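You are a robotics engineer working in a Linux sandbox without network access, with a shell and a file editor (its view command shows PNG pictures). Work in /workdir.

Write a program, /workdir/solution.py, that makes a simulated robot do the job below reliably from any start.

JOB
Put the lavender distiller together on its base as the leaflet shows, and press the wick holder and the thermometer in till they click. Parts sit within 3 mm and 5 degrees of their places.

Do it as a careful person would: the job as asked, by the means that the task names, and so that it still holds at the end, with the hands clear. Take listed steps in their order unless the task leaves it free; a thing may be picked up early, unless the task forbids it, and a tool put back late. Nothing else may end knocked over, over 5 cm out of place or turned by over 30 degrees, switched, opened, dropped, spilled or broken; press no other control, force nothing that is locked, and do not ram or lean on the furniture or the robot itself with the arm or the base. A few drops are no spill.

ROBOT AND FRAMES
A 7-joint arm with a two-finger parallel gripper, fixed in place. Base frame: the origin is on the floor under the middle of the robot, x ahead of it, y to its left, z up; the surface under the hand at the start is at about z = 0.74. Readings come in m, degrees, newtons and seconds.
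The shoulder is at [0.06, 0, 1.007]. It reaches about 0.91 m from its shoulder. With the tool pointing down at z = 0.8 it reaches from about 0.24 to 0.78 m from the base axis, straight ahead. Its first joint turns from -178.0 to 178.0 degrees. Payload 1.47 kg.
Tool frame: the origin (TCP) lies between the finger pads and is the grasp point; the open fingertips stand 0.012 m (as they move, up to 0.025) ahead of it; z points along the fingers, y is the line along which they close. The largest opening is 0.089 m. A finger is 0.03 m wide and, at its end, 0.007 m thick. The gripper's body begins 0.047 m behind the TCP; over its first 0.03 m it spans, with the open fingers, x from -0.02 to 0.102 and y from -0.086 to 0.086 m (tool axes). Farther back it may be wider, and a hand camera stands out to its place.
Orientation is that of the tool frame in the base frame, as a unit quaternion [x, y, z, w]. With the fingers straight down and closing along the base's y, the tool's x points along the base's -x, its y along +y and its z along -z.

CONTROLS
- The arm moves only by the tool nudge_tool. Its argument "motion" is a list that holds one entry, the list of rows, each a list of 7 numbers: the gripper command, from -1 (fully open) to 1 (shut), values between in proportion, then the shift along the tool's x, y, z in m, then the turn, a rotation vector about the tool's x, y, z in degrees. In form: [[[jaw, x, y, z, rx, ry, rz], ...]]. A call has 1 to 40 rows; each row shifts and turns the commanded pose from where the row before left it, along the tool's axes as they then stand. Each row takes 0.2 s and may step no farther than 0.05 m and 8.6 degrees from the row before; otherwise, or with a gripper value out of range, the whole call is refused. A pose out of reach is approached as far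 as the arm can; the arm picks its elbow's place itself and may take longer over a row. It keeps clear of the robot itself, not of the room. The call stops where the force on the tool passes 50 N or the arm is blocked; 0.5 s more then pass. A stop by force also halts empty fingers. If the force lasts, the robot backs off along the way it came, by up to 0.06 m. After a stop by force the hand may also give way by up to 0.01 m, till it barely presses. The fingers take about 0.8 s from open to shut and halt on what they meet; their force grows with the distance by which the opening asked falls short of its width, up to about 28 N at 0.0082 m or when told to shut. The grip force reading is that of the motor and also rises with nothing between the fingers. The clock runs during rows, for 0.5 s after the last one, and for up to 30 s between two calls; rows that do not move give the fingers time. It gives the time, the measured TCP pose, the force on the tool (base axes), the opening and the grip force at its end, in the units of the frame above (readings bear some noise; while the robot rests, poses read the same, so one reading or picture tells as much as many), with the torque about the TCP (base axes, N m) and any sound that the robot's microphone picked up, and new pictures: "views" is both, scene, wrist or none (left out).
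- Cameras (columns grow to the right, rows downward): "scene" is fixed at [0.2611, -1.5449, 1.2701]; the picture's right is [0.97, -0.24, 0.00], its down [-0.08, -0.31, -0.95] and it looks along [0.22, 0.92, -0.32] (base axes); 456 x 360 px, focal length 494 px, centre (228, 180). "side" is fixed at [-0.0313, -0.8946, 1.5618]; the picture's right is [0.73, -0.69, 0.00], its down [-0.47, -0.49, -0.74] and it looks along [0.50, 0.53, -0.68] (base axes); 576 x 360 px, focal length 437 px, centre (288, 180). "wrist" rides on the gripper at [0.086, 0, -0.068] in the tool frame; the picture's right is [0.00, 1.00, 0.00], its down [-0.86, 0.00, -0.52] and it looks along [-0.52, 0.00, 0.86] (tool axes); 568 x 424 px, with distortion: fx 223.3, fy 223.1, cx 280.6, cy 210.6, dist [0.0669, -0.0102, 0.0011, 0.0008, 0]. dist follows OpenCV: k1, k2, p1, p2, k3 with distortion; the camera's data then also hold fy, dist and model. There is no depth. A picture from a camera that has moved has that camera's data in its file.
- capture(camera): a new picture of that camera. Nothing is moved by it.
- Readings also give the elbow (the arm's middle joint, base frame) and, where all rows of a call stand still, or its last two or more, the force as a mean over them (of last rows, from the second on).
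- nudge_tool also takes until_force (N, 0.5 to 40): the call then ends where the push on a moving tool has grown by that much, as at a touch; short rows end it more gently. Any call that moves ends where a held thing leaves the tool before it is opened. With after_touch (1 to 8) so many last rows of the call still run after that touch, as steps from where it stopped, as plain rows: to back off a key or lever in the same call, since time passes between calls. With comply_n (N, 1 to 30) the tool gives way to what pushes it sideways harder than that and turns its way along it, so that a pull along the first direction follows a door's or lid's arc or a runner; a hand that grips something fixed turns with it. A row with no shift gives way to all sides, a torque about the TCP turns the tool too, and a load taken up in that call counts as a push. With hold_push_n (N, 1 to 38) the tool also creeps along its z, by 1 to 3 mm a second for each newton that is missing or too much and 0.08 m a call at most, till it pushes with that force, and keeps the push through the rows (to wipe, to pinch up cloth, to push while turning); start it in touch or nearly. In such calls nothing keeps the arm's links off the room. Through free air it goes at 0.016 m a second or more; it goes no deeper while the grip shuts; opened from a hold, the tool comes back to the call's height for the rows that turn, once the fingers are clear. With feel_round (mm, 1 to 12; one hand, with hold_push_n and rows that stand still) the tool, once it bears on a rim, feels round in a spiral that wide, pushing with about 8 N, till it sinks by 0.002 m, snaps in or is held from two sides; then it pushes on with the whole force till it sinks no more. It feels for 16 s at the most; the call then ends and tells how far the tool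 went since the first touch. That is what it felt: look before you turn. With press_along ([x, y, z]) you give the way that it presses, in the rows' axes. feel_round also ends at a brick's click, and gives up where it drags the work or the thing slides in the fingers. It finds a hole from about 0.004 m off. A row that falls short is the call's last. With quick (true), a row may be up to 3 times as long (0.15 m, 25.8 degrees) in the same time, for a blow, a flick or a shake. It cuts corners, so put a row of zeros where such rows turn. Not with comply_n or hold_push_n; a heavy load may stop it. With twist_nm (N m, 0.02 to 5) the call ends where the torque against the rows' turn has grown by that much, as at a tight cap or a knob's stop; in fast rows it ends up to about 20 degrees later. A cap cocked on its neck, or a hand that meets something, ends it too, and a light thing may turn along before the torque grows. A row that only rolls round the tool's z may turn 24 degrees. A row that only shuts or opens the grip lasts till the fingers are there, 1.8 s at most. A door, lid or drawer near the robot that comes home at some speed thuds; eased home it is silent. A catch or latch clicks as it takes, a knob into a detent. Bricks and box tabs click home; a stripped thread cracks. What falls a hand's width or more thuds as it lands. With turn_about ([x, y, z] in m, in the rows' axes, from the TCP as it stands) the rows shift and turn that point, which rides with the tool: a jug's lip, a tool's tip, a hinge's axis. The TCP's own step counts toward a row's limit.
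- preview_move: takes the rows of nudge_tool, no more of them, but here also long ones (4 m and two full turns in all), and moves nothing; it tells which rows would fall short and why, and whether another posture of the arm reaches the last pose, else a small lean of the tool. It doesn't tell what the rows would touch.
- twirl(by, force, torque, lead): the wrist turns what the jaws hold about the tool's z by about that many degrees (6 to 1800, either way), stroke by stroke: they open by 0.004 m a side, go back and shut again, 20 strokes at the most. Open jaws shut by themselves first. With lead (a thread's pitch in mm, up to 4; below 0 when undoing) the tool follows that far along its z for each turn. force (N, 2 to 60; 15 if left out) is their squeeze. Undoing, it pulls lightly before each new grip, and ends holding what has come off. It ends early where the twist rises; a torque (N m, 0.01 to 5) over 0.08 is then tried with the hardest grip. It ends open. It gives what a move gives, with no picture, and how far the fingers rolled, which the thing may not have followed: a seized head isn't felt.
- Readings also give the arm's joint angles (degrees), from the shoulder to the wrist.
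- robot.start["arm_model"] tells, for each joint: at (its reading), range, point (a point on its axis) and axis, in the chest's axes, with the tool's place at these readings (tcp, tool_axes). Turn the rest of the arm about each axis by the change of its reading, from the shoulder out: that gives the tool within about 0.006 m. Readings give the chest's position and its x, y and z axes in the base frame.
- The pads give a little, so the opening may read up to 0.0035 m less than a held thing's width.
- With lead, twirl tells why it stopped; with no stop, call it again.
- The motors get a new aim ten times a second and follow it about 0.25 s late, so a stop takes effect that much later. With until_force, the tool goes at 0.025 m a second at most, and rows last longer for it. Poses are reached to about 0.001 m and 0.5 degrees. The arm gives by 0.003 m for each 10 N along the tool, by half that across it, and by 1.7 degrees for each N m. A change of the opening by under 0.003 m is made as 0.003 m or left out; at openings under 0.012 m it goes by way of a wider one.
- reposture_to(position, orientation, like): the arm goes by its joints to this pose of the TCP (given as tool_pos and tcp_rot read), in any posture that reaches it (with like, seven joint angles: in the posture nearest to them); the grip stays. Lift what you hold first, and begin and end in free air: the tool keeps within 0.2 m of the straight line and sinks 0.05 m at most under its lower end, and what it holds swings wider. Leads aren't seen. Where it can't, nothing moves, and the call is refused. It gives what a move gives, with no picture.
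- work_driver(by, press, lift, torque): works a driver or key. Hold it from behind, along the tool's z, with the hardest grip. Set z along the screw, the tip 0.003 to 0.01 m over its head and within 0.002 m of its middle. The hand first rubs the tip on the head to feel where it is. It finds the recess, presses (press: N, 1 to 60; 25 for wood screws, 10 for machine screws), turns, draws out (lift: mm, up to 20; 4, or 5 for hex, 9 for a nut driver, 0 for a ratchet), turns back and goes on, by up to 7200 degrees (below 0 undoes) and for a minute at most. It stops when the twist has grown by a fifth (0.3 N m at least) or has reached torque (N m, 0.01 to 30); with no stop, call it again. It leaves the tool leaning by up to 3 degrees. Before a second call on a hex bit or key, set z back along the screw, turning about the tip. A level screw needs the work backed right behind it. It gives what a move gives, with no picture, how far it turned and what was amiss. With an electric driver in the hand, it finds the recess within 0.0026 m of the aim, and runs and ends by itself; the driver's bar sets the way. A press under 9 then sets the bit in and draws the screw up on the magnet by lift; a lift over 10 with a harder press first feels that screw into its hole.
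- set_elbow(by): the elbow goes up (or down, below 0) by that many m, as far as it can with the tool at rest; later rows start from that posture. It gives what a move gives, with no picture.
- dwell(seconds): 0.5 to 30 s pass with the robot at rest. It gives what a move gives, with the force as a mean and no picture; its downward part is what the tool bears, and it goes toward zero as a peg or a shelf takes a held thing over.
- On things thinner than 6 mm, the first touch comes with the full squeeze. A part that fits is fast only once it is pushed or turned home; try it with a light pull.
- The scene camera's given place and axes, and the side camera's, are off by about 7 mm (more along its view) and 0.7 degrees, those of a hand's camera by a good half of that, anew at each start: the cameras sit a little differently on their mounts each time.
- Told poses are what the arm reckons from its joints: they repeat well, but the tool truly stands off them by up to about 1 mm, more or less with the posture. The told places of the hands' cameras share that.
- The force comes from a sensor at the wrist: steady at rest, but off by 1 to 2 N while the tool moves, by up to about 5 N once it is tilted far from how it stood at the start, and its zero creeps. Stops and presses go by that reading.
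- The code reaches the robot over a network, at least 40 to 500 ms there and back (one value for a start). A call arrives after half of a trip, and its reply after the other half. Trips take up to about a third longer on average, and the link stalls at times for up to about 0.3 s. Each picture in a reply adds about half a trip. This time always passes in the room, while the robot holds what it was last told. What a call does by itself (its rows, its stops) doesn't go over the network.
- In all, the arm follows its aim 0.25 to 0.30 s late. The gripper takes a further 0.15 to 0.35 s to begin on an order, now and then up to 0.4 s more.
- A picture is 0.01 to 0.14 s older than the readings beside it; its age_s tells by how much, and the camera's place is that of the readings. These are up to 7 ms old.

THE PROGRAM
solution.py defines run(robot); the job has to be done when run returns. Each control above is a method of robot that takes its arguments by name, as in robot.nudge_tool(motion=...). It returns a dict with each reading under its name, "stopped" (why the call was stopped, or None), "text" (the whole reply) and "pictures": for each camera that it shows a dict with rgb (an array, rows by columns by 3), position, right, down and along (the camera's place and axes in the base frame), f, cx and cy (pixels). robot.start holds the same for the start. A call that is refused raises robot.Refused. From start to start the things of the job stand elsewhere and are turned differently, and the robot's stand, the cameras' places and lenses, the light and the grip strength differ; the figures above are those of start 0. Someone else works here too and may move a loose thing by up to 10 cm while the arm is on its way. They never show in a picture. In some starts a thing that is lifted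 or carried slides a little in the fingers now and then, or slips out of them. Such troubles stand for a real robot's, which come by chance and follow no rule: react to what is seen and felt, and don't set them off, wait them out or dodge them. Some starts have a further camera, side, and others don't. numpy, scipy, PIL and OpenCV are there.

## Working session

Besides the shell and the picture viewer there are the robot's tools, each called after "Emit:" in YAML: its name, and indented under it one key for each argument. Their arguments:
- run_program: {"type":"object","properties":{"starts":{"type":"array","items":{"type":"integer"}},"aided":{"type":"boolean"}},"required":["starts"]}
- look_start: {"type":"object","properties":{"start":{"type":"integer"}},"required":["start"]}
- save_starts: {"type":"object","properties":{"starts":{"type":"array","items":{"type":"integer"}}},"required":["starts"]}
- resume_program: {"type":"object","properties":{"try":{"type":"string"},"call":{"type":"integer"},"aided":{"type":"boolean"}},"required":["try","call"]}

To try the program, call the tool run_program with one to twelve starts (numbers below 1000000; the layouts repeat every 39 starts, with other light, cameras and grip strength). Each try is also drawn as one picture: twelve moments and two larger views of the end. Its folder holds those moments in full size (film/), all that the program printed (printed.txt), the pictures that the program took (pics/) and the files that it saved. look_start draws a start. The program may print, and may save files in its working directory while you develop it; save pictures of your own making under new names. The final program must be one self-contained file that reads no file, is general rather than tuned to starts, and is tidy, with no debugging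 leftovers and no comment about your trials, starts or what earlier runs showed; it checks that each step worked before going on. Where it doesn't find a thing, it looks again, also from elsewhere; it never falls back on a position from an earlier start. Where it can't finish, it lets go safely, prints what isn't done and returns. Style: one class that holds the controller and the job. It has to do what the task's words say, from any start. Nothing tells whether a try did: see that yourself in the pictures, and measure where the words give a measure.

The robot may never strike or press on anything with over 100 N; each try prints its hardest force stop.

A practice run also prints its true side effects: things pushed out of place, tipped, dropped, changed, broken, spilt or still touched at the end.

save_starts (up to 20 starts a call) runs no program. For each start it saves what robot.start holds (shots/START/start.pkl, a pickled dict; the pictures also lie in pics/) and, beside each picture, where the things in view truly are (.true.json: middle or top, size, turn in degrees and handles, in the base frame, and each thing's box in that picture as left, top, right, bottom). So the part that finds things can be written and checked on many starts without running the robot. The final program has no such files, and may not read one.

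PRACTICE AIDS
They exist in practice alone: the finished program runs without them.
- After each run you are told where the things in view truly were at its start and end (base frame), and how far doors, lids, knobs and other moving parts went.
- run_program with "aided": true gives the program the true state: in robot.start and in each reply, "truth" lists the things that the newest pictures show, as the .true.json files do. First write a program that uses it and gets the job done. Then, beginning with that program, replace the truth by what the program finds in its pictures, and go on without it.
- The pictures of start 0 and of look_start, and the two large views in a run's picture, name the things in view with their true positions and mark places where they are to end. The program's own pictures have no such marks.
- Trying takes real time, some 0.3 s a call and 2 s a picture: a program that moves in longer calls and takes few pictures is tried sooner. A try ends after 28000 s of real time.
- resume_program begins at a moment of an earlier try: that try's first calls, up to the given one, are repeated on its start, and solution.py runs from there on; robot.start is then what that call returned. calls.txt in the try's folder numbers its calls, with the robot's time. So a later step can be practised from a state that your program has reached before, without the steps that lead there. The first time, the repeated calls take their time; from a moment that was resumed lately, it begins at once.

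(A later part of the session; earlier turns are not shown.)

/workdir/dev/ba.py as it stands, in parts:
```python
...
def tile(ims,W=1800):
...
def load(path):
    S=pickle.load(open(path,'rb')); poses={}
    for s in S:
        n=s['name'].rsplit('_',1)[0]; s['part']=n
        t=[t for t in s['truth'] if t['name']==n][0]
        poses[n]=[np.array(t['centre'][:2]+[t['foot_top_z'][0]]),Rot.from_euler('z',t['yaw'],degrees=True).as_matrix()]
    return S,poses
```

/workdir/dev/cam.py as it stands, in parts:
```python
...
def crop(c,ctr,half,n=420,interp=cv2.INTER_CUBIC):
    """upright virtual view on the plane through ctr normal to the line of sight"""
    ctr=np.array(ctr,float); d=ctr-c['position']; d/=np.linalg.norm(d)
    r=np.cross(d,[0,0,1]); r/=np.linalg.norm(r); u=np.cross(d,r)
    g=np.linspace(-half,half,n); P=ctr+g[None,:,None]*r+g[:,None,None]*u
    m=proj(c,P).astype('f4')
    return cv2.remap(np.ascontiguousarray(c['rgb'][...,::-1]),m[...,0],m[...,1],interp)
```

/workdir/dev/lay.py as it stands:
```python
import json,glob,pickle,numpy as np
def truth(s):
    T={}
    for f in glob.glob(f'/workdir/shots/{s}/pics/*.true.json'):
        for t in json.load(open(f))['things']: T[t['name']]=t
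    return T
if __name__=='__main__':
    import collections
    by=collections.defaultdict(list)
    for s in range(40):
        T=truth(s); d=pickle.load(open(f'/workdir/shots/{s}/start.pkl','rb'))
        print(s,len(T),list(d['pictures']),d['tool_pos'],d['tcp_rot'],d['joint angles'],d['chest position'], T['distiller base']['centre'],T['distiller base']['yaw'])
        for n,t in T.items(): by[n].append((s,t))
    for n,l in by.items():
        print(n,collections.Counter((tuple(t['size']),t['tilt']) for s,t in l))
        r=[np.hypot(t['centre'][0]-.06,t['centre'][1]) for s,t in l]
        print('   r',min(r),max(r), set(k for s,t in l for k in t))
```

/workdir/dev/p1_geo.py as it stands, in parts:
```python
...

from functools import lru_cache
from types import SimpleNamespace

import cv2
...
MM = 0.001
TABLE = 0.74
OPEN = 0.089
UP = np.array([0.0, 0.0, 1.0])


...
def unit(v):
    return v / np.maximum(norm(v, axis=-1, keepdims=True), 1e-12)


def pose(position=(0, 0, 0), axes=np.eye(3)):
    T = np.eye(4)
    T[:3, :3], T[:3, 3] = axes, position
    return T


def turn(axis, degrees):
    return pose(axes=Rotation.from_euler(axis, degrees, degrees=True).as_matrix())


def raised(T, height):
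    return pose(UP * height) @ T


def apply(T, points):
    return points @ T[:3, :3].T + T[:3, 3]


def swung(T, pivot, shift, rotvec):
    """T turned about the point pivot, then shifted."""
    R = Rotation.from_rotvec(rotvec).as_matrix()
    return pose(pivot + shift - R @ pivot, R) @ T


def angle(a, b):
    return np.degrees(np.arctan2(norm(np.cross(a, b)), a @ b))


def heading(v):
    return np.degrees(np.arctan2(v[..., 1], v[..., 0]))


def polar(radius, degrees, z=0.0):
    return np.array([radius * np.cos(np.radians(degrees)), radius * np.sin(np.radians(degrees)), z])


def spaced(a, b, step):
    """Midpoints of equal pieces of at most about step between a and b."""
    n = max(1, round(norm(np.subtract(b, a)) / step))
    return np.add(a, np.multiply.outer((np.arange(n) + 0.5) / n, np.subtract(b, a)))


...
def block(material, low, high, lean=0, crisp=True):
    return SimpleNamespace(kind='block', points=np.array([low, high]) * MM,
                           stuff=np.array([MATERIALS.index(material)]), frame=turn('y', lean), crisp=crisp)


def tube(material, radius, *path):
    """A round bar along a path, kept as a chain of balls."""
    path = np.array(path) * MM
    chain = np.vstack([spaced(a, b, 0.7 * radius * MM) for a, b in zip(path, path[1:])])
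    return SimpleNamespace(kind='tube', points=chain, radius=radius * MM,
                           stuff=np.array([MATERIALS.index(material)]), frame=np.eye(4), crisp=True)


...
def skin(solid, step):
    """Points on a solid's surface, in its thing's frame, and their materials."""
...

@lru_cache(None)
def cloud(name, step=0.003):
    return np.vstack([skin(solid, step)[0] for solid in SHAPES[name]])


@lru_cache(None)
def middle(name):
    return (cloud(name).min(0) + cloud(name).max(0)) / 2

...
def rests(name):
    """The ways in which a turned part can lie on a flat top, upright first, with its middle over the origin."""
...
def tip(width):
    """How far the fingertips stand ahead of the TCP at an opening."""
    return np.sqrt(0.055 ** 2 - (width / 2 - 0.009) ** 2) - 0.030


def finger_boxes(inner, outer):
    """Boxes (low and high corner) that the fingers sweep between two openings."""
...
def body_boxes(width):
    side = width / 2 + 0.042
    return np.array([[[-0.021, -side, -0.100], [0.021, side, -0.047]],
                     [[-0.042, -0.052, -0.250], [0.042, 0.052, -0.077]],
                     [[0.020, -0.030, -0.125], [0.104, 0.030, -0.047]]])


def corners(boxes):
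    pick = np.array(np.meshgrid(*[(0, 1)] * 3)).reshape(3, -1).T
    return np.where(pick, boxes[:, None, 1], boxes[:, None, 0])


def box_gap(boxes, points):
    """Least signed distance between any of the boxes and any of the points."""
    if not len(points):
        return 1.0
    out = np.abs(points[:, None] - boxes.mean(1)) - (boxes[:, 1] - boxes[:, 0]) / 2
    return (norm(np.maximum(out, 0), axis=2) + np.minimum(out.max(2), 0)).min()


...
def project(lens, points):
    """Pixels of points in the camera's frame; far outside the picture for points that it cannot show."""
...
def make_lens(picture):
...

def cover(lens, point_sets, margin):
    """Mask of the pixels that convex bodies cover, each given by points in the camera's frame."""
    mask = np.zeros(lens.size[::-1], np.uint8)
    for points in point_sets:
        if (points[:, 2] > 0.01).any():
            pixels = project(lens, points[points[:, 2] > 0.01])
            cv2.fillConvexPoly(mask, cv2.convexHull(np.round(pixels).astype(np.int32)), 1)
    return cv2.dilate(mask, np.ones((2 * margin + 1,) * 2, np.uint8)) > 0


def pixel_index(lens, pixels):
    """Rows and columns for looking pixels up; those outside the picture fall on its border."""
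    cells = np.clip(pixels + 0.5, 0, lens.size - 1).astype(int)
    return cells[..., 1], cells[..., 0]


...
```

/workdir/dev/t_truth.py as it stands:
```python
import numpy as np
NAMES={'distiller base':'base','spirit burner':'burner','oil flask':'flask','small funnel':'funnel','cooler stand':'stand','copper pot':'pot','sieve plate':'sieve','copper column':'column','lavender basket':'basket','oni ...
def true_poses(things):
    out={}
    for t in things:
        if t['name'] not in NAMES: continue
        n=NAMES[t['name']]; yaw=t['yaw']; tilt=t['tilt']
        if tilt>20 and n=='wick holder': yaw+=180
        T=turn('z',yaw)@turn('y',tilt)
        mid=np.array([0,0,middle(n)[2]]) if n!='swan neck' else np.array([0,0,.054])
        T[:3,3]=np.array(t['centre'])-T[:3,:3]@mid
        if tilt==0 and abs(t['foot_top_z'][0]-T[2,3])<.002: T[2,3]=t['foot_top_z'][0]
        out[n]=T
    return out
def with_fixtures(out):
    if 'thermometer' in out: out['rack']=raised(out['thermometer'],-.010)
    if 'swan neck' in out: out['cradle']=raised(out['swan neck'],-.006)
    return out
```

View /tmp/a.png

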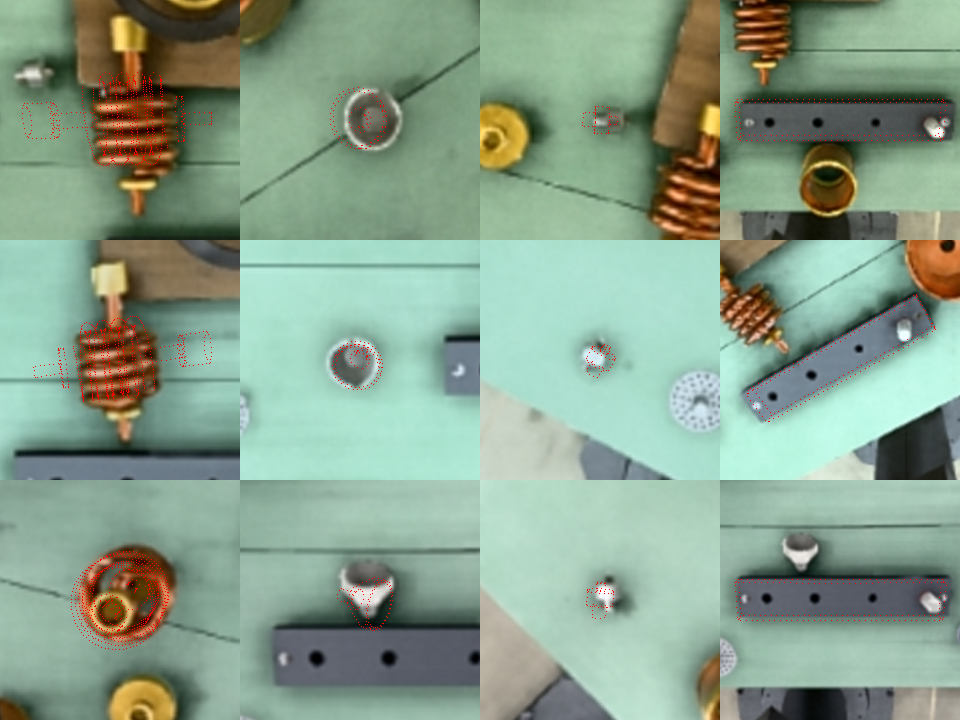

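```bash
cd /workdir/dev; python3 - <<'E'
import pickle,cv2,numpy as np,cam
from lay import truth
ims=[]
for s in (35,1,22,38):
    d=pickle.load(open(f'../shots/{s}/start.pkl','rb')); T=truth(s)
    row=[cam.crop(c,T['copper worm' if s!=38 else 'small funnel']['centre'],.16,300) for n,c in d['pictures'].items()]
    row+= [np.zeros_like(row[0])]*(3-len(row)); ims.append(np.vstack(row))
    print(s,T['distiller base'],list(d['pictures']))
cv2.imwrite('/tmp/a.png',np.hstack(ims))
E
```

```text
35 {'name': 'distiller base', 'centre': [0.559, 0.276, 0.776], 'size': [0.29, 0.15, 0.072], 'yaw': -45.0, 'tilt': 0, 'foot_top_z': [0.74, 0.812], 'box': [188, 180, 280, 229]} ['scene', 'wrist', 'side']
1 {'name': 'distiller base', 'centre': [0.501, 0.48, 0.776], 'size': [0.29, 0.15, 0.072], 'yaw': 44.0, 'tilt': 0, 'foot_top_z': [0.74, 0.812], 'box': [150, 196, 258, 245]} ['scene', 'wrist', 'side']
22 {'name': 'distiller base', 'centre': [0.653, -0.122, 0.776], 'size': [0.29, 0.15, 0.072], 'yaw': 2.0, 'tilt': 0, 'foot_top_z': [0.74, 0.812], 'box': [146, 175, 239, 217]} ['scene', 'wrist', 'side']
38 {'name': 'distiller base', 'centre': [0.494, 0.42, 0.776], 'size': [0.29, 0.15, 0.072], 'yaw': -38.0, 'tilt': 0, 'foot_top_z': [0.74, 0.812], 'box': [177, 177, 271, 225]} ['scene', 'wrist', 'side']
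```

View /tmp/a.png

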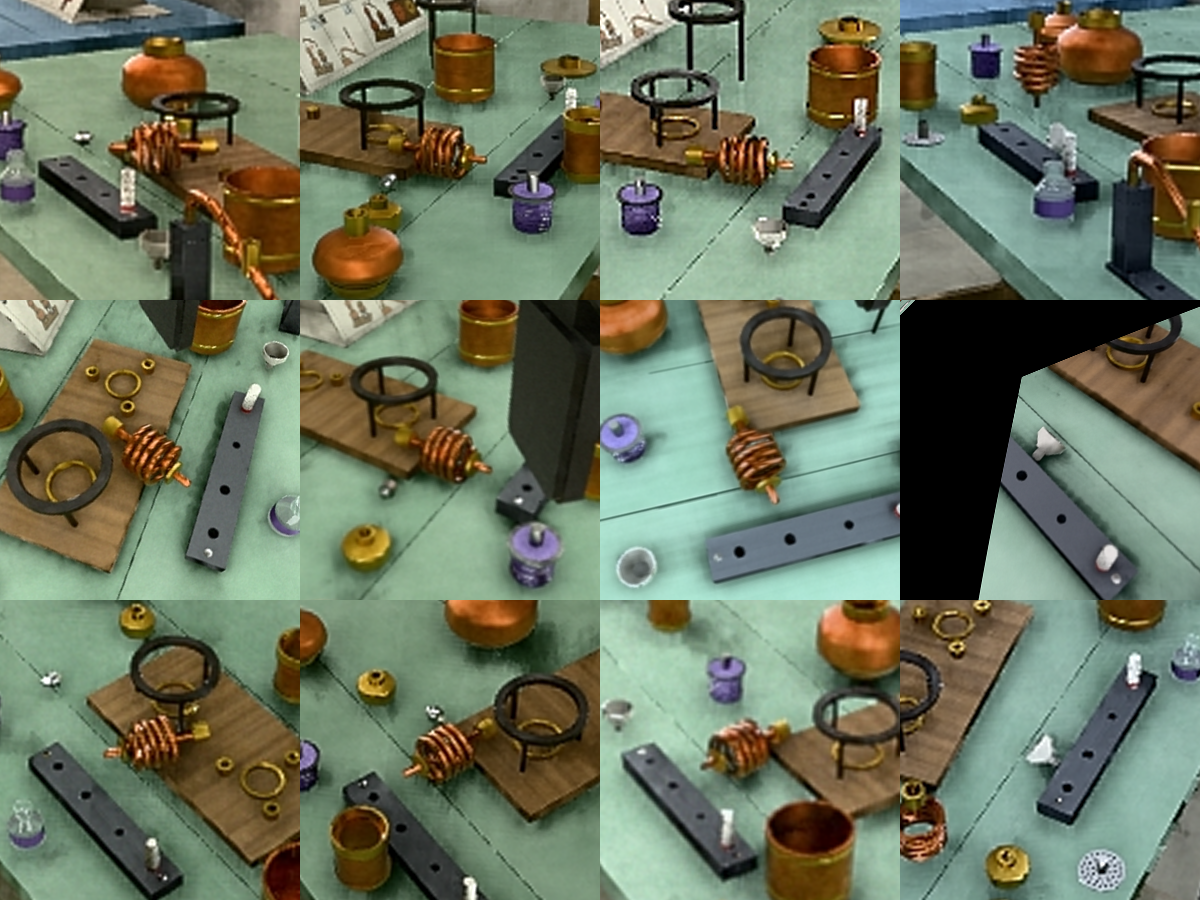

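```bash
cd /workdir/dev
cat > p2_job.py <<'E'


# ---------------------------------------------------------------- the job (mm, in the base's frame)

def step(x, z, entry, *guides, clicks=False):
    """A part's place, how far above it the part first meets another, and the openings that guide it.

    A guide is another part, a point of that part, and the point of this part that belongs over it.
    """
    return SimpleNamespace(place=pose(np.array([x, 0, z]) * MM), entry=entry * MM, clicks=clicks,
                           guides=[(on, np.multiply(at, MM), np.multiply(own, MM)) for on, at, own in guides])


def onto(name, x=0, z=0):
    return name, (x, 0, z), (0, 0, 0)


STEPS = {
    'burner': step(-75, 16, 5, onto('base', x=-75)),
    'flask': step(75, 16, 5, onto('base', x=75)),
    'wick holder': step(-75, 36.7, 9, onto('burner', z=29), clicks=True),
    'funnel': step(75, 61, 11, onto('flask', z=56)),
    'pot': step(-75, 67, 6, onto('base', x=-75)),
    'stand': step(75, 16, 12, onto('base', x=75)),
    'sieve': step(-75, 140, 12, onto('pot', z=85)),
    'bucket': step(75, 113, 5, onto('stand', z=102)),
    'column': step(-75, 143.5, 9, onto('pot', z=85)),
    'worm': step(75, 103, 18, onto('bucket', z=8)),
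    'basket': step(-75, 166, 50, onto('column', z=72)),
    'lid': step(75, 185.5, 33, onto('worm', z=115)),
    'helmet': step(-75, 207, 9, onto('column', z=72)),
    'swan neck': step(0, 204, 14, ('helmet', (0, 0, 70), (-75, 0, 0)), ('worm', (0, 0, 115), (75, 0, 0))),
    'thermometer': step(25.5, 283, 11, onto('swan neck', x=25.5, z=90), clicks=True),
}
HOLDERS = {'thermometer': ('rack', 10 * MM), 'swan neck': ('cradle', 6 * MM)}
SYMMETRY = {'stand': 3, 'swan neck': 1}
SPINS = np.array([turn('z', a) for a in range(0, 360, 15)])


def zone(width, low, high, at=(0, 0, 0), lean=0, cost=0.0):
    """A stretch of a part that the fingers may take: its width, and its ends along its axis."""
    anchor = max((low + high) / 2, high - 9)
    return SimpleNamespace(width=width * MM, line=(np.arange(low, high, 0.5) - anchor) * MM, cost=cost, lean=lean,
                           frame=pose(np.multiply(at, MM)) @ turn('y', lean) @ pose(UP * anchor * MM))


def wall(width, low, high, radius):
    return [zone(width, low, high, (0, side * radius, 0)) for side in (-1, 1)]


ZONES = {
    'burner': [zone(18, 21, 29)], 'flask': [zone(18, 43, 56)], 'wick holder': [zone(17.8, 8.3, 17.6)],
    'funnel': [zone(34, 24, 31.2)], 'pot': [zone(55.2, 70, 85)], 'stand': wall(15.1, 92, 102, 40),
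    'sieve': [zone(10.4, 3, 21)], 'bucket': wall(6.4, 52, 77.6, 39.2), 'column': [zone(56, 56, 72)],
    'worm': [zone(20.6, 98, 115), zone(54.2, 32, 62, cost=6)], 'basket': [zone(10.4, 39, 56)],
    'lid': [zone(32, 9, 21.7)], 'helmet': [zone(20.8, 53, 69.7)],
    'swan neck': [zone(9.6, -14, 9, (-5, 0, 86.7), lean=-64)], 'thermometer': [zone(12.4, 22, 51.5)],
}


@lru_cache(None)
def grasps(name):
    """All ways to hold a part. Each has the tool's pose in the part's frame for every spin about the axis."""
    found = []
    for stretch in ZONES[name]:
        spins = stretch.frame @ SPINS if stretch.lean else SPINS @ stretch.frame
        pitches = np.arange(-144, 145, 8) if stretch.lean else [*range(-72, 73, 8), 90]
        for pitch, aside, deep in product(pitches, np.array([0, -4, 4, -8, 8]) * MM, np.array([2, 4, 6, 9, 12]) * MM):
            x, z = aside + stretch.line * np.sin(np.radians(pitch)), deep + stretch.line * np.cos(np.radians(pitch))
            touching = 0.5 * np.count_nonzero((np.abs(x) < 0.014) & (z > 0.0007))
            tools = spins @ turn('y', -pitch) @ DOWN @ pose((-aside, 0, deep - tip(stretch.width)))
            if touching >= 4:
                cost = stretch.cost + 8 / min(touching, 16) + (aside / 0.012) ** 2 + 0.001 / deep
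                found.append(SimpleNamespace(cost=cost, tools=tools, width=stretch.width))
    return found


# ---------------------------------------------------------------- heights above the floor, seen from above

CELL, CORNER, CELLS = 0.002, np.array([-0.4, -1.15]), np.array([760, 1150])


def cells(points, size=1):
    index = np.clip(((points[..., :2] - CORNER) / (CELL * size)).astype(int), 0, CELLS // size - 1)
    return index[..., 0], index[..., 1]


def disc(radius):
    return cv2.getStructuringElement(cv2.MORPH_ELLIPSE, (2 * radius + 1,) * 2)


def height_maps(points):
    """The tops of the points, widened by what fingers, hand and arm each have to keep from them."""
    top = np.full(CELLS, TABLE, np.float32)
    np.maximum.at(top, cells(points), points[:, 2])
    near = cv2.dilate(top, disc(7))
    return SimpleNamespace(tight=cv2.dilate(top, np.ones((3, 3))), near=near,
                           loose=np.maximum(cv2.dilate(near, disc(6)), TABLE + HEADROOM),
                           arm=cv2.dilate(near, np.ones((41, 41))))


def depth_in(heights, poses, points):
    """For each pose: how far each of the points lies under the heights."""
    world = np.swapaxes(poses[:, :3, :3] @ points.T + poses[:, :3, 3:], 1, 2)
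    return heights[cells(world)] - world[..., 2]


class Trouble(Exception):
    """A step did not work out."""
E
python3 - <<'E'
s=open('p1_geo.py').read()
s=s.replace("from functools import lru_cache\n","from functools import lru_cache\nfrom itertools import product\n")
s=s.replace("UP = np.array([0.0, 0.0, 1.0])\n","HEADROOM = 0.118\nUP = np.array([0.0, 0.0, 1.0])\nDOWN = np.diag([-1.0, 1.0, -1.0, 1.0])\n")
s=s.replace("[[-0.042, -0.052, -0.250], [0.042, 0.052, -0.077]]","[[-0.042, -0.052, -0.290], [0.042, 0.052, -0.077]]")
s=s.replace('''def corners(boxes):''','''@lru_cache(None)
def hand_points(inner, outer):
    """Points on the hand while its fingers move between two openings."""
    boxes = [(box, 0.006) for box in finger_boxes(inner, outer)] + [(box, 0.012) for box in body_boxes(outer)]
    return np.vstack([skin(block('iron', *box / MM), spacing)[0] for box, spacing in boxes])


def corners(boxes):''')
s=s.replace('''def raised(T, height):
    return pose(UP * height) @ T
''','''def shifted(T, shift):
    T = np.array(T)
    T[..., :3, 3] += shift
    return T


def raised(T, height):
    return shifted(T, np.multiply.outer(height, UP))
''')
open('p1_geo.py','w').write(s)
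E
cat > p3_arm.py <<'E'


class Distiller:
    """Controls the robot and puts the distiller together."""

    def __init__(self, robot):
        self.robot, self.state = robot, dict(robot.start)
        model, chest = self.state['arm_model'], pose(self.state['chest position'], np.array(self.state['chest axes']).T)
        self.zero, self.limits = np.array(model['at']), np.array(model['range'])
        self.pivots, self.axes = apply(chest, np.array(model['point'])), unit(model['axis'] @ chest[:3, :3].T)
        self.flange = chest @ pose(model['tcp'], np.array(model['tool_axes']).T)
        self.lens, self.eye = make_lens(self.state['pictures']['wrist']), np.eye(4)
        self.mount = inv(self.tool) @ camera_pose(self.state['pictures']['wrist'])
        self.opening = OPEN
        self.at, self.done = {}, []
        self.load, self.held, self.grasp = None, None, None
        self.ground = np.zeros(CELLS // 5, bool)
        self.maps = None

    # ------------------------------------------------------------ the arm's model

    def forward(self, postures):
        """Tool poses, joint points and joint axes for rows of joint angles."""
        T, points, axes = np.tile(np.eye(4), (len(postures), 1, 1)), [], []
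        for pivot, axis, angles in zip(self.pivots, self.axes, np.radians(postures - self.zero).T):
            points.append(T[:, :3, :3] @ pivot + T[:, :3, 3])
            axes.append(T[:, :3, :3] @ axis)
            R = Rotation.from_rotvec(np.outer(angles, axis)).as_matrix()
            T[:, :3, 3], T[:, :3, :3] = points[-1] - T[:, :3, :3] @ R @ pivot, T[:, :3, :3] @ R
        return T @ self.flange, np.stack(points, 1), np.stack(axes, 1)

    def inverse(self, tools, seeds=None):
        """Postures for tool poses, elbow up or near the seeds, and which of them the arm can take with ease."""
        if seeds is None:
            bearing = heading(tools[:, :3, 3] - 0.2 * tools[:, :3, 2] - self.pivots[0])
            q = np.tile([0.0, 10, 0, 90, 0, 80, 0], (len(tools), 1))
            q[:, 0], q[:, 6] = bearing, (bearing - heading(tools[:, :3, 1]) + 90) % 360 - 180
        else:
            q = np.array(seeds, float)
        free, busy = [0, 1, 3, 4, 5, 6], np.arange(len(tools))
        for _ in range(24):
            T, points, axes = self.forward(q[busy])
            twist = Rotation.from_matrix(tools[busy, :3, :3] @ np.swapaxes(T[:, :3, :3], 1, 2)).as_rotvec()
            error = np.hstack([tools[busy, :3, 3] - T[:, :3, 3], 0.3 * twist])
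            J = np.dstack([np.cross(axes, T[:, None, :3, 3] - points), 0.3 * axes])[:, free]
            change = np.degrees(np.linalg.solve(J @ np.swapaxes(J, 1, 2) + 1e-4 * np.eye(6), J @ error[..., None]))[..., 0]
            q[np.ix_(busy, free)] += change / np.maximum(np.abs(change).max(1, keepdims=True) / 25, 1)
            busy = busy[norm(error, axis=1) > 5e-4]
            if not len(busy):
                break
        if seeds is None:
            q = (q + 180) % 360 - 180
        good = ((q > self.limits[:, 0] + 10) & (q < self.limits[:, 1] - 10)).all(1) & (q[:, 3] > 46)
        good[busy] = False
        return q, good

    def arm_clear(self, postures):
        """Which postures keep forearm and wrist off the things, and the hand off the arm's own column."""
        tools, points, axes = self.forward(postures)
        balls = points[:, 4, None] - np.linspace(0, 0.34, 8)[:, None] * axes[:, 4, None]
        hand = np.swapaxes(tools[:, :3, :3] @ corners(body_boxes(OPEN)).reshape(-1, 3).T + tools[:, :3, 3:], 1, 2)
        column = norm(np.concatenate([hand, balls[:, :1]], 1)[..., :2] - self.pivots[0, :2], axis=2).min(1)
        return (balls[..., 2] - 0.07 > self.maps.arm[cells(balls)]).all(1) & (column > 0.13)

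    # ------------------------------------------------------------ moving

    @property
    def tool(self):
        return pose(self.state['tool_pos'], Rotation.from_quat(self.state['tcp_rot']).as_matrix())

    @property
    def posture(self):
        return np.array(self.state['joint angles'])

    def call(self, control, **arguments):
        """Runs a control and tells whether it ran to its end."""
        try:
            self.state.update(getattr(self.robot, control)(**arguments))
        except self.robot.Refused as refusal:
            raise Trouble(f'{control} was refused: {refusal}') from refusal
        if self.load and self.state['gripper_width'] < max(self.grasp.width - 0.008, 0.001):
            name, self.load = self.load, None
            self.lose(name, self.tool[:3, 3])
            raise Trouble(f'the {name} slipped out of the fingers')
        return not self.state['stopped']

    def nudge(self, rows, **options):
        jaw = 1 - 2 * self.opening / OPEN
        return self.call('nudge_tool', motion=[[[float(x) for x in (jaw, *row)] for row in rows]], **options)

    def set_fingers(self, opening):
        self.opening = min(opening, OPEN)
        self.nudge(np.zeros((3, 6)))

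    def glide(self, target, stride=0.02, **options):
        """Moves the tool along a straight line. Tells whether nothing stopped it."""
        way = inv(self.tool) @ target
        spin = Rotation.from_matrix(way[:3, :3]).as_rotvec(degrees=True)
        n = min(int(max(norm(way[:3, 3]) / stride, norm(spin) / 5)) + 1, 40)
        turned = Rotation.from_rotvec(np.outer(np.arange(n) / n, spin), degrees=True)
        return self.nudge(np.hstack([turned.inv().apply(way[:3, 3]), np.tile(spin, (n, 1))]) / n, **options)

    def settle(self, target, **options):
        """Glides to a pose and corrects what the arm falls short of it."""
        for _ in range(4):
            way = inv(self.tool) @ target
            if norm(way[:3, 3]) < 0.0003 and Rotation.from_matrix(way[:3, :3]).magnitude() < 0.004:
                break
            if not self.glide(target, **options):
                return False
        return True

    def carried(self):
        """Points on the hand and on what it holds, in the tool's frame."""
        hand = hand_points(*[round(self.grasp.width if self.load else self.opening, 3)] * 2)
        return np.vstack([hand, apply(self.held, cloud(self.load, 0.008))]) if self.load else hand

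    def update_maps(self, without=None):
        things = [apply(T, cloud(name)) for name, T in self.at.items() if name != without]
        self.maps = height_maps(np.vstack([np.zeros((1, 3))] + things))

    def rise(self):
        """Goes straight up, as far as the arm can, until hand and load are above everything near them."""
        lift = depth_in(self.maps.loose, self.tool[None], self.carried()).max()
        if lift > -0.004:
            self.glide(raised(self.tool, lift + 0.012), stride=0.015)

    def above(self, posture, lift):
        """A posture that holds the tool higher, drawn in toward the robot as far as that takes."""
        tool = self.forward(posture[None])[0][0]
        inward = polar(-1, heading(tool[:3, 3] - self.pivots[0]))
        shifts = np.outer([0, 0.03, 0.06, 0.1, 0.15, 0.22], inward) + UP * lift
        q, good = self.inverse(shifted([tool] * len(shifts), shifts), [posture] * len(shifts))
        return q[good.argmax()] if good.any() else posture

    def route(self, end):
        """Postures that lead to the posture end without coming near anything, or None."""
        start, points = self.posture, self.carried()
        for first, last in sorted(product((0, 0.05, 0.11, 0.18, 0.26), repeat=2), key=sum):
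            corners_ = [start, self.above(start, first), self.above(end, last), end]
            path = np.vstack([spaced(a, b, 2.0) for a, b in zip(corners_, corners_[1:])])
            depth = depth_in(self.maps.loose, self.forward(path)[0], points).max(1)
            if (depth <= max(depth[0], depth[-1], -0.005) + 0.003).all() and self.arm_clear(path).all():
                pieces = [np.linspace(a, b, 1 + int(np.ceil((np.abs(b - a) / STRIDES).max() - 0.02)))[1:]
                          for a, b in zip(corners_, corners_[1:])]
                return np.vstack(pieces)[:-1]
        return None

    def travel(self, target, posture):
        """Takes the tool through free air to a pose."""
        self.rise()
        way = self.route(posture)
        if way is None:
            raise Trouble('there is no free way for the arm')
        for T, q in [*zip(self.forward(way)[0] if len(way) else [], way), (target, posture)]:
            if not self.call('reposture_to', position=T[:3, 3].tolist(), like=q.tolist(),
                             orientation=Rotation.from_matrix(T[:3, :3]).as_quat().tolist()):
                raise Trouble(f'the arm was stopped: {self.state["stopped"]}')

    # ------------------------------------------------------------ planning

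    def stance(self, name, tools, hand, load):
        """For tool poses at which a part is taken or left: cost (infinite if unfit), and pose and posture above."""
        cost, perches, postures = lean_cost(name, tools), tools.copy(), np.zeros((len(tools), 7))
        wrists = tools[:, :3, 3] - 0.247 * tools[:, :3, 2]
        k = np.flatnonzero((cost < np.inf) & (norm(wrists - self.pivots[0], axis=1) < 0.712))
        k = k[depth_in(self.maps.tight, tools[k], hand).max(1, initial=-1) < -0.001]
        fit = np.zeros(len(tools), bool)
        if len(k):
            lift = depth_in(self.maps.loose, tools[k], np.vstack([hand, load])).max(1)
            perches[k] = raised(tools[k], np.maximum(lift + 0.012, 0.03))
            low, fit[k] = self.inverse(tools[k])
            postures[k], good = self.inverse(perches[k], low)
            fit[k] &= good & self.arm_clear(low) & (np.abs(postures[k] - low).max(1) < 50)
            crowded = (depth_in(self.maps.near, tools[k], hand) > -0.004).sum(1)
            strain = (low[:, 6] / 200) ** 2 + (low[:, 4] / 130) ** 2 + np.exp((46 - postures[k, 3]) / 6)
            cost[k] += np.sqrt(crowded) / 15 + strain
        return np.where(fit, cost, np.inf), perches, postures

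    def match(self, name, sources, targets):
        """The easiest way to take a part from one of the poses sources to one of the poses targets, or None."""
        period, best, least = 24 // SYMMETRY.get(name, 24), None, np.inf
        bounds = [g.cost + sum(lean_cost(name, poses[0] @ g.tools).min() for poses in (sources, targets))
                  for g in grasps(name)]
        for bound, grasp in sorted(zip(bounds, grasps(name)), key=lambda pair: pair[0]):
            if bound >= least - (0.5 if best else 0):
                break
            own, ends = apply(inv(grasp.tools[0]), cloud(name)), {}
            if box_gap(finger_boxes(grasp.width + 0.003, grasp.width + 0.012), own) < 0.0009:
                continue
            sides = [('take', sources, TAKING), ('leave', targets, LEAVING.get(name, 0.006))]
            for side, poses, play in sorted(sides, key=lambda side: len(side[1])):
                tools = (poses[:, None] @ grasp.tools).reshape(-1, 4, 4)
                hand = hand_points(grasp.width, grasp.width + play)
                ends[side] = tools, *self.stance(name, tools, hand, own[::5])
                if ends[side][1].min() == np.inf:
                    break
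            else:
                tools, costs, perches, postures = ends['take']
                onward = ends['leave'][1].reshape(-1, period).min(0)
                total = grasp.cost + (costs.reshape(-1, period) + onward).ravel()
                k = total.argmin()
                if total[k] < least:
                    least = total[k]
                    best = SimpleNamespace(grasp=grasp, source=sources[k // 24], hold=grasp.tools[k % 24],
                                           perch=perches[k], posture=postures[k], targets=targets)
        return best

    def spots(self, rest, turns):
        """Poses for a part in the given rest on free patches of the table."""
        points = np.array([polar(r, a, TABLE) for r in np.arange(0.3, 0.64, 0.03) for a in range(-110, 111, 4)])
        points += self.pivots[0] * [1, 1, 0]
        on_table = cv2.erode(self.ground.astype(np.uint8), disc(7))[cells(points, 5)] > 0
        room = cv2.distanceTransform((self.maps.tight < TABLE + 0.002).astype(np.uint8), cv2.DIST_L2, 5)
        room, chosen = room[cells(points)] * CELL * on_table, []
        for k in np.argsort(-room):
            if room[k] > 0.065 and len(chosen) < 16 and all(norm(points[k] - p) > 0.05 for p in chosen):
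                chosen.append(points[k])
        if not chosen:
            raise Trouble('there is no free patch on the table')
        return np.array([pose(p) @ turn('z', 360 * k / turns) @ rest for p in chosen for k in range(turns)])

    def plan(self, name, aside=False):
        """The next move for a part: to its place, else to a free patch from which it can go on."""
        self.update_maps(without=name)
        here, goal = self.at[name][None], self.goal(name)[None]
        move = None if aside else self.match(name, here, goal)
        if move:
            move.final = True
            return move
        lying, onward = here[0, 2, 2] < 0.9, [goal]
        if name not in BALANCED and lying:
            onward.append(self.spots(np.eye(4), 1))
            move = self.match(name, here, onward[1])
        for targets in onward:
            rest = max(rests(name), key=lambda T: T[2, :3] @ [0, 0, here[0, 2, 2]] + np.sqrt(1 - T[2, 2] ** 2)
                       * np.sqrt(max(1 - here[0, 2, 2] ** 2, 0)))
            later = None if move else self.match(name, self.spots(rest, 12), targets)
            move = move or later and self.match(name, here, later.source[None])
        if not move:
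            raise Trouble(f'the {name} cannot be taken where it is')
        move.final = False
        return move

    def goal(self, name):
        """Where a part belongs, given how the parts that take it stand."""
        T, guides = self.at['base'] @ STEPS[name].place, STEPS[name].guides
        pairs = np.array([(apply(self.at[on], at), apply(T, own)) for on, at, own in guides if on in self.at])
        if len(pairs) == 2:
            theirs, ours = heading(pairs[1] - pairs[0])
            T = swung(T, T[:3, 3], 0, UP * np.radians(theirs - ours))
        return shifted(T, (pairs[:, 0] - pairs[:, 1]).mean(0) * [1, 1, 0]) if len(pairs) else T
E
python3 - <<'E'
s=open('p2_job.py').read()
s=s.replace("SPINS = ","BALANCED = ('worm', 'funnel', 'thermometer', 'swan neck')\nTAKING, LEAVING = 0.020, {'swan neck': 0.022}\nSTRIDES = np.array([40, 40, 45, 45, 60, 60, 100])\nSPINS = ",1)
s=s.replace('''# ---------------------------------------------------------------- heights''','''def lean_cost(name, tools):
    """The cost of the tools' lean. The fingers have to close level, except on the swan neck's tube."""
    lean = np.degrees(np.arccos(np.clip(-tools[:, 2, 2], -1, 1)))
    level = np.abs(tools[:, 2, 1]) < (0.72 if name == 'swan neck' else 0.14)
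    return np.where(level & (lean < 75), (lean / 30) ** 2, np.inf)


# ---------------------------------------------------------------- heights''')
open('p2_job.py','w').write(s)
s=open('p1_geo.py').read()
s=s.replace('''def cover(lens''','''def camera_pose(picture):
    axes = np.column_stack([picture['right'], picture['down'], picture['along']])
    return pose(picture['position'], Rotation.from_matrix(axes).as_matrix())


def cover(lens''')
open('p1_geo.py','w').write(s)
E
cat > t_plan.py <<'E'
import sys,pickle,time
for f in ('p1_geo.py','p2_job.py','p3_arm.py','t_truth.py'): exec(open(f).read())
from lay import truth
WORM={1:(43,),22:(5,),35:(10,)}
def trial(s,verbose):
    d=pickle.load(open(f'../shots/{s}/start.pkl','rb')); D=Distiller(SimpleNamespace(start=d))
    th=truth(s); D.at=with_fixtures(true_poses(th.values()))
    if s in WORM:
        T=turn('z',WORM[s][0])@turn('y',90); T[:3,3]=np.array(th['copper worm']['centre'])-T[:3,:3]@[0,0,.0575]; D.at['worm']=T
    pts=np.array([T[:3,3] for T in D.at.values()]); i,j=cells(pts,5)
    g=np.zeros(D.ground.shape,np.uint8); cv2.fillConvexPoly(g,cv2.convexHull(np.column_stack([j,i]).astype(np.int32)),1); D.ground=cv2.dilate(g,disc(7))>0
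    out=[];t0=time.time()
    todo=[(n,False) for n in STEPS]
    if s in WORM: todo=[('worm',True)]+todo
    for n,aside in todo:
        for k in range(4):
            t=time.time()
            try: m=D.plan(n,aside)
            except Trouble as e: out.append(f'FAIL {n}: {e}'); D.at[n]=D.goal(n); break
            held=inv(m.hold); sym=SYMMETRY.get(n,24)
            goals=(m.targets[:,None]@SPINS[::24//sym]).reshape(-1,4,4)
            c,p,q=D.stance(n,goals@m.hold,hand_points(m.grasp.width,m.grasp.width+LEAVING.get(n,.006)),apply(held,cloud(n,.008)))
            k=c.argmin()
            D.state['joint angles']=m.posture; D.load=n; D.held=held; D.grasp=m.grasp
            way=D.route(q[k]); D.load=None
            lean=lambda T:int(angle(T[:3,2],-UP))
            if verbose: print(n,m.final,'cost %.1f'%m.grasp.cost,'lean',lean(m.perch),lean(p[k]),m.posture.round(),q[k].round(),'way',None if way is None else len(way),'%.1f %.1fs'%(c[k],time.time()-t))
            if way is None: out.append(f'NOWAY {n}')
            if lean(p[k])>17 or lean(m.perch)>17 or not m.final or m.grasp.cost>2: out.append(f'{n[:5]}{"" if m.final else "*"}:{lean(m.perch)}/{lean(p[k])}')
            D.at[n]=goals[k]
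            if m.final or aside: break
        else: out.append(f'LOOP {n}')
    print(s,'%.0fs'%(time.time()-t0),' '.join(out),flush=True)
a=[int(x) for x in sys.argv[1:]]
for s in a: trial(s,len(a)==1)
E
export OMP_NUM_THREADS=1 OPENBLAS_NUM_THREADS=1; python3 t_plan.py 0
```

```text
burner True cost 1.4 lean 0 0 [ 42. -15.   0. 142.  -0.  54.   5.] [-10.   5.   0. 120.  -0.  55.  37.] way 1 0.4 0.1s
flask True cost 0.7 lean 0 0 [-51.  -5.   0. 127.  -0.  57.   3.] [-12.  33.   0.  77.  -0.  70.   5.] way 1 0.0 0.1s
wick holder False cost 1.5 lean 17 72 [-46.  22.   0.  99.  17.  69.  53.] [-20.  42.   0.  88. -49. 106. 143.] way 3 6.7 0.5s
wick holder True cost 1.8 lean 0 0 [-46.   6.   0. 120.  -0.  54.  -1.] [-10.   6.   0. 121.  -0.  54.  37.] way 0 0.5 0.4s
funnel True cost 1.1 lean 0 0 [ 28. -30.   0. 154.   0.  55.   6.] [-12.  34.   0.  80.  -0.  67.   5.] way 1 0.0 0.1s
pot True cost 0.6 lean 0 0 [10. 24.  0. 86. -0. 70.  4.] [-10.   2.   0. 116.  -0.  62.   7.] way 0 0.0 0.1s
stand True cost 0.9 lean 0 0 [-30.  36.   0.  66.  -0.  79. -46.] [-8. 33.  0. 69. -0. 77.  9.] way 0 0.0 0.1s
sieve True cost 0.7 lean 0 0 [ 37.   2.   0. 126.  -0.  52.   2.] [-10.   3.   0. 118.  -0.  59. -68.] way 1 0.7 0.1s
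bucket True cost 0.6 lean 0 0 [-43.  42.   0.  59.  -0.  79. -50.] [-8. 31.  0. 75. -0. 74. -6.] way 0 0.0 0.1s
column True cost 0.6 lean 0 0 [  9. -16.   0. 138.  -0.  59.  -7.] [-10.   1.   0. 113.  -0.  67.   7.] way 0 0.0 0.1s
worm True cost 0.6 lean 0 0 [-27. -46.   0. 151.   0.  75.  -0.] [-12.  34.   0.  57.  -0.  89.   5.] way 2 0.2 0.1s
basket True cost 0.8 lean 0 0 [  5. -39.   0. 156.   0.  63.  -6.] [-10.  -0.   0. 106.  -0.  74. -68.] way 2 0.7 0.1s
lid True cost 1.9 lean 24 24 [-56.  58.   0.  47.  -2.  51.   4.] [-13.  13.   0. 103.   7.  41. -15.] way 1 1.4 0.3s
helmet True cost 0.8 lean 0 0 [ 21.   1.   0. 118.  -0.  60.   2.] [-10.  -0.   0. 102.  -0.  78.   7.] way 1 0.0 0.1s
swan neck True cost 0.6 lean 0 0 [-61.  24.   0.  92.  -0.  64.  29.] [-11.  14.   0.  82.  -0.  84.   6.] way 1 0.0 0.1s
thermometer True cost 0.6 lean 0 0 [-37. -10.   0. 135.  -0.  55.  -7.] [-12.  24.   0.  62.  -0.  94.   5.] way 2 0.1 0.1s
0 2s wick *:17/72 lid:24/24
```

```bash
cd /workdir/dev; export OMP_NUM_THREADS=1 OPENBLAS_NUM_THREADS=1; (python3 t_plan.py $(seq 0 2 38) > /tmp/o1 2>&1 &  python3 t_plan.py $(seq 1 2 37) > /tmp/o2 2>&1; wait); sort -n /tmp/o1 /tmp/o2
```

```text
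0 2s wick *:17/72 lid:24/24
1 14s FAIL worm: the worm cannot be taken where it is FAIL wick holder: the wick holder cannot be taken where it is stand:32/32 sieve:24/23 FAIL bucket: the bucket cannot be taken where it is
2 7s FAIL wick holder: the wick holder cannot be taken where it is
3 3s wick *:17/72 stand:31/32
4 3s wick *:17/72
5 4s FAIL wick holder: the wick holder cannot be taken where it is stand:31/32
6 4s wick *:17/17 wick *:17/72 lid:31/32
7 12s flask:24/24 FAIL wick holder: the wick holder cannot be taken where it is funne:24/24 stand:31/32 bucke:39/40 worm:31/32 lid:32/32 swan :20/20 therm:32/31
8 2s wick *:17/72 stand:31/32
9 5s wick *:0/0 wick *:17/72 stand:31/31
10 11s burne:15/15 FAIL wick holder: the wick holder cannot be taken where it is baske:31/31 helme:24/24
11 6s wick *:17/17 wick *:65/24 stand:32/32 bucke:40/40 lid:23/23
12 8s flask:32/31 wick *:17/72 stand:32/32 bucke:40/39 worm:23/23 lid:23/24 helme:24/24 therm:24/23
13 4s FAIL wick holder: the wick holder cannot be taken where it is lid:31/31
14 4s FAIL wick holder: the wick holder cannot be taken where it is
15 6s FAIL wick holder: the wick holder cannot be taken where it is
16 2s wick *:17/72
17 7s wick *:0/0 wick *:65/24 stand:31/31
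18 2s wick *:17/72
19 9s FAIL wick holder: the wick holder cannot be taken where it is stand:32/31 bucke:40/40 worm:24/24 lid:24/24 therm:24/24
20 7s FAIL wick holder: the wick holder cannot be taken where it is
21 7s flask:32/32 wick *:0/0 wick *:17/72 lid:23/24
22 11s FAIL worm: the worm cannot be taken where it is wick *:17/72 FAIL bucket: the bucket cannot be taken where it is
23 4s FAIL wick holder: the wick holder cannot be taken where it is
24 4s FAIL wick holder: the wick holder cannot be taken where it is pot:24/24 lid:24/24
25 2s wick *:17/72
26 9s burne:16/16 wick *:17/72 pot:24/24 sieve:24/23 colum:24/23 baske:31/31 helme:23/23 swan :21/21
27 4s FAIL wick holder: the wick holder cannot be taken where it is
28 3s wick *:65/24 lid:24/23
29 4s wick *:17/72 lid:24/24
30 3s wick *:17/72
31 5s FAIL wick holder: the wick holder cannot be taken where it is
32 6s FAIL wick holder: the wick holder cannot be taken where it is stand:31/31 lid:23/23
33 5s wick *:0/0 wick *:17/72
34 6s FAIL wick holder: the wick holder cannot be taken where it is
35 12s FAIL worm: the worm cannot be taken where it is FAIL wick holder: the wick holder cannot be taken where it is stand:32/31 FAIL bucket: the bucket cannot be taken where it is
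36 8s wick *:17/72 stand:32/32 bucke:40/40 worm:24/24
37 2s wick *:17/72
38 5s FAIL wick holder: the wick holder cannot be taken where it is FAIL funnel: the funnel cannot be taken where it is helme:24/24
```

```bash
cd /workdir/dev; cat > t_dbg.py <<'E'
import sys,pickle,time
for f in ('p1_geo.py','p2_job.py','p3_arm.py','t_truth.py'): exec(open(f).read())
from lay import truth
WORM={1:(43,),22:(5,),35:(10,)}
def setup(s):
    d=pickle.load(open(f'../shots/{s}/start.pkl','rb')); D=Distiller(SimpleNamespace(start=d))
    th=truth(s); D.at=with_fixtures(true_poses(th.values()))
    if s in WORM:
        T=turn('z',WORM[s][0])@turn('y',90); T[:3,3]=np.array(th['copper worm']['centre'])-T[:3,:3]@[0,0,.0575]; D.at['worm']=T
    pts=np.array([T[:3,3] for T in D.at.values()]); i,j=cells(pts,5)
    g=np.zeros(D.ground.shape,np.uint8); cv2.fillConvexPoly(g,cv2.convexHull(np.column_stack([j,i]).astype(np.int32)),1); D.ground=cv2.dilate(g,disc(7))>0
    return D
E
export OMP_NUM_THREADS=1; python3 - <<'E'
exec(open('t_dbg.py').read())
for s,n in ((2,'wick holder'),(4,'wick holder'),(22,'worm'),(38,'funnel')):
    D=setup(s); D.update_maps(without=n)
    sp=D.spots(np.eye(4),1); print(s,len(sp),[(round(norm(p[:2,3]-[.06,0]),2),int(heading(p[:3,3]-[.06,0,0]))) for p in sp])
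    old=D.stance
    log=[]
    def st(name,tools,hand,load):
        r=old(name,tools,hand,load); k=np.flatnonzero(lean_cost(name,tools)<np.inf)
        t=depth_in(D.maps.tight,tools[k],hand).max(1)<-.001
        q,g=D.inverse(tools[k][t]) if t.any() else (np.zeros((0,7)),np.zeros(0,bool))
        log.append((len(tools),len(k),t.sum(),g.sum(),(g&D.arm_clear(q)).sum() if t.any() else 0,np.isfinite(r[0]).sum(),int(angle(tools[k[0],:3,2],-UP))))
        return r
    D.stance=st
    m=D.match(n,D.at[n][None],sp if n=='wick holder' else D.goal(n)[None]); print(m is not None,len(log),[tuple(map(int,l)) for l in log if l[2]][:12])
    print([round(angle(T[:3,2],UP)) for T in rests(n)],[T[2,3].round(4) for T in rests(n)])
E
```

```text
2 7 [(np.float64(0.63), 1), (np.float64(0.63), -6), (np.float64(0.57), 33), (np.float64(0.6), 29), (np.float64(0.54), -46), (np.float64(0.6), 5), (np.float64(0.6), -2)]
False 410 [(24, 1, 1, 1, 1, 1, 25), (24, 1, 1, 1, 1, 1, 25), (24, 1, 1, 1, 1, 1, 25), (24, 1, 1, 1, 1, 1, 17), (24, 1, 1, 1, 1, 1, 17), (24, 1, 1, 1, 1, 1, 17), (24, 1, 1, 1, 1, 1, 17), (24, 1, 1, 1, 1, 1, 17), (24, 1, 1, 1, 1, 1, 17), (24, 1, 1, 1, 1, 1, 17)]
[0, 63, 90, 138, 180] [np.float64(0.0), np.float64(0.0042), np.float64(0.0089), np.float64(0.019), np.float64(0.023)]
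4 3 [(np.float64(0.54), 86), (np.float64(0.6), 86), (np.float64(0.57), 70)]
True 412 [(24, 1, 1, 1, 1, 0, 41), (24, 1, 1, 1, 1, 1, 49), (24, 1, 1, 0, 0, 0, 34), (24, 1, 1, 1, 1, 0, 33), (24, 1, 1, 0, 0, 0, 34), (24, 1, 1, 1, 1, 0, 33), (24, 1, 1, 1, 1, 0, 41), (24, 1, 1, 1, 1, 1, 49), (24, 1, 1, 1, 1, 0, 25), (24, 1, 1, 1, 1, 0, 25), (24, 1, 1, 0, 0, 0, 34), (24, 1, 1, 1, 1, 0, 33)]
[0, 63, 90, 138, 180] [np.float64(0.0), np.float64(0.0042), np.float64(0.0089), np.float64(0.019), np.float64(0.023)]
22 6 [(np.float64(0.6), -42), (np.float64(0.57), -46), (np.float64(0.42), 21), (np.float64(0.45), 33), (np.float64(0.6), 17), (np.float64(0.57), -38)]
False 800 [(24, 1, 1, 0, 0, 0, 33), (24, 1, 1, 0, 0, 0, 33), (24, 1, 1, 0, 0, 0, 33), (24, 1, 1, 0, 0, 0, 33), (24, 1, 1, 0, 0, 0, 33), (24, 1, 1, 0, 0, 0, 33), (24, 1, 1, 0, 0, 0, 33), (24, 1, 1, 0, 0, 0, 25), (24, 1, 1, 0, 0, 0, 25), (24, 1, 1, 0, 0, 0, 25), (24, 1, 1, 0, 0, 0, 25), (24, 1, 1, 0, 0, 0, 25)]
[0, 90, 180] [np.float64(0.0), np.float64(0.027), np.float64(0.115)]
38 1 [(np.float64(0.57), 6)]
False 475 []
[0, 62, 180] [np.float64(0.0), np.float64(0.0037), np.float64(0.0312)]
```

```bash
cd /workdir/dev; export OMP_NUM_THREADS=1; python3 - <<'E'
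exec(open('t_dbg.py').read())
D=setup(38); n='funnel'; D.update_maps(without=n); print((inv(D.at['rack'])@D.at[n]).round(3))
r=[]
for g in grasps(n):
    t=D.at[n]@g.tools; k=lean_cost(n,t)<np.inf
    if k.any(): r.append(depth_in(D.maps.tight,t[k],hand_points(g.width,g.width+.02)).max(1).min())
print(np.sort(r)[:10], len(r))
import glob
ims=[]
for f in sorted(glob.glob('../runs/0[01][90]_start*/shots.pkl')):
    S=pickle.load(open(f,'rb')); lens=make_lens(S[0]['pic'])
    G=np.stack(np.meshgrid(np.arange(0,1.1,.004),np.arange(-.9,.9,.004),indexing='ij'),-1); 
    th=true_poses({t['name']:t for x in S for t in x['truth']}.values()); yaw=heading(th['thermometer'][:3,0])+90
    P=apply(turn('z',yaw),np.dstack([G,np.full(G.shape[:2],TABLE)]))
    best=np.full(G.shape[:2],1e9); im=np.zeros(G.shape[:2]+(3,),np.uint8)
    for x in S:
        c=x['pic']; X=apply(inv(camera_pose(c)),P); uv=project(lens,X); i,j=pixel_index(lens,uv)
        d=np.where((i>0)&(i<245)&(j>0)&(j<567)|((i>0)&(i<380)&(abs(j-276)<80)),norm(P-c['position'],axis=2),1e9)
        m=d<best; im[m]=c['rgb'][i,j][m][:,::-1]; best=np.minimum(best,d)
    ims.append(cv2.putText(im[::-1,::-1].copy(),f[17:-10]+' %d'%yaw,(5,20),0,.6,(0,0,255)))
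cv2.imwrite('/tmp/a.png',np.vstack([np.hstack(ims[i:i+2]) for i in range(0,8,2)]))
E
```

```text
[[ 0.446  0.191  0.875 -0.142]
 [-0.087  0.982 -0.17   0.045]
 [-0.891  0.     0.454  0.004]
 [ 0.     0.     0.     1.   ]]
[0.00567397 0.00567397 0.00574378 0.00574378 0.00581359 0.00581359
 0.0058834  0.0058834  0.00595321 0.00595321] 500
```

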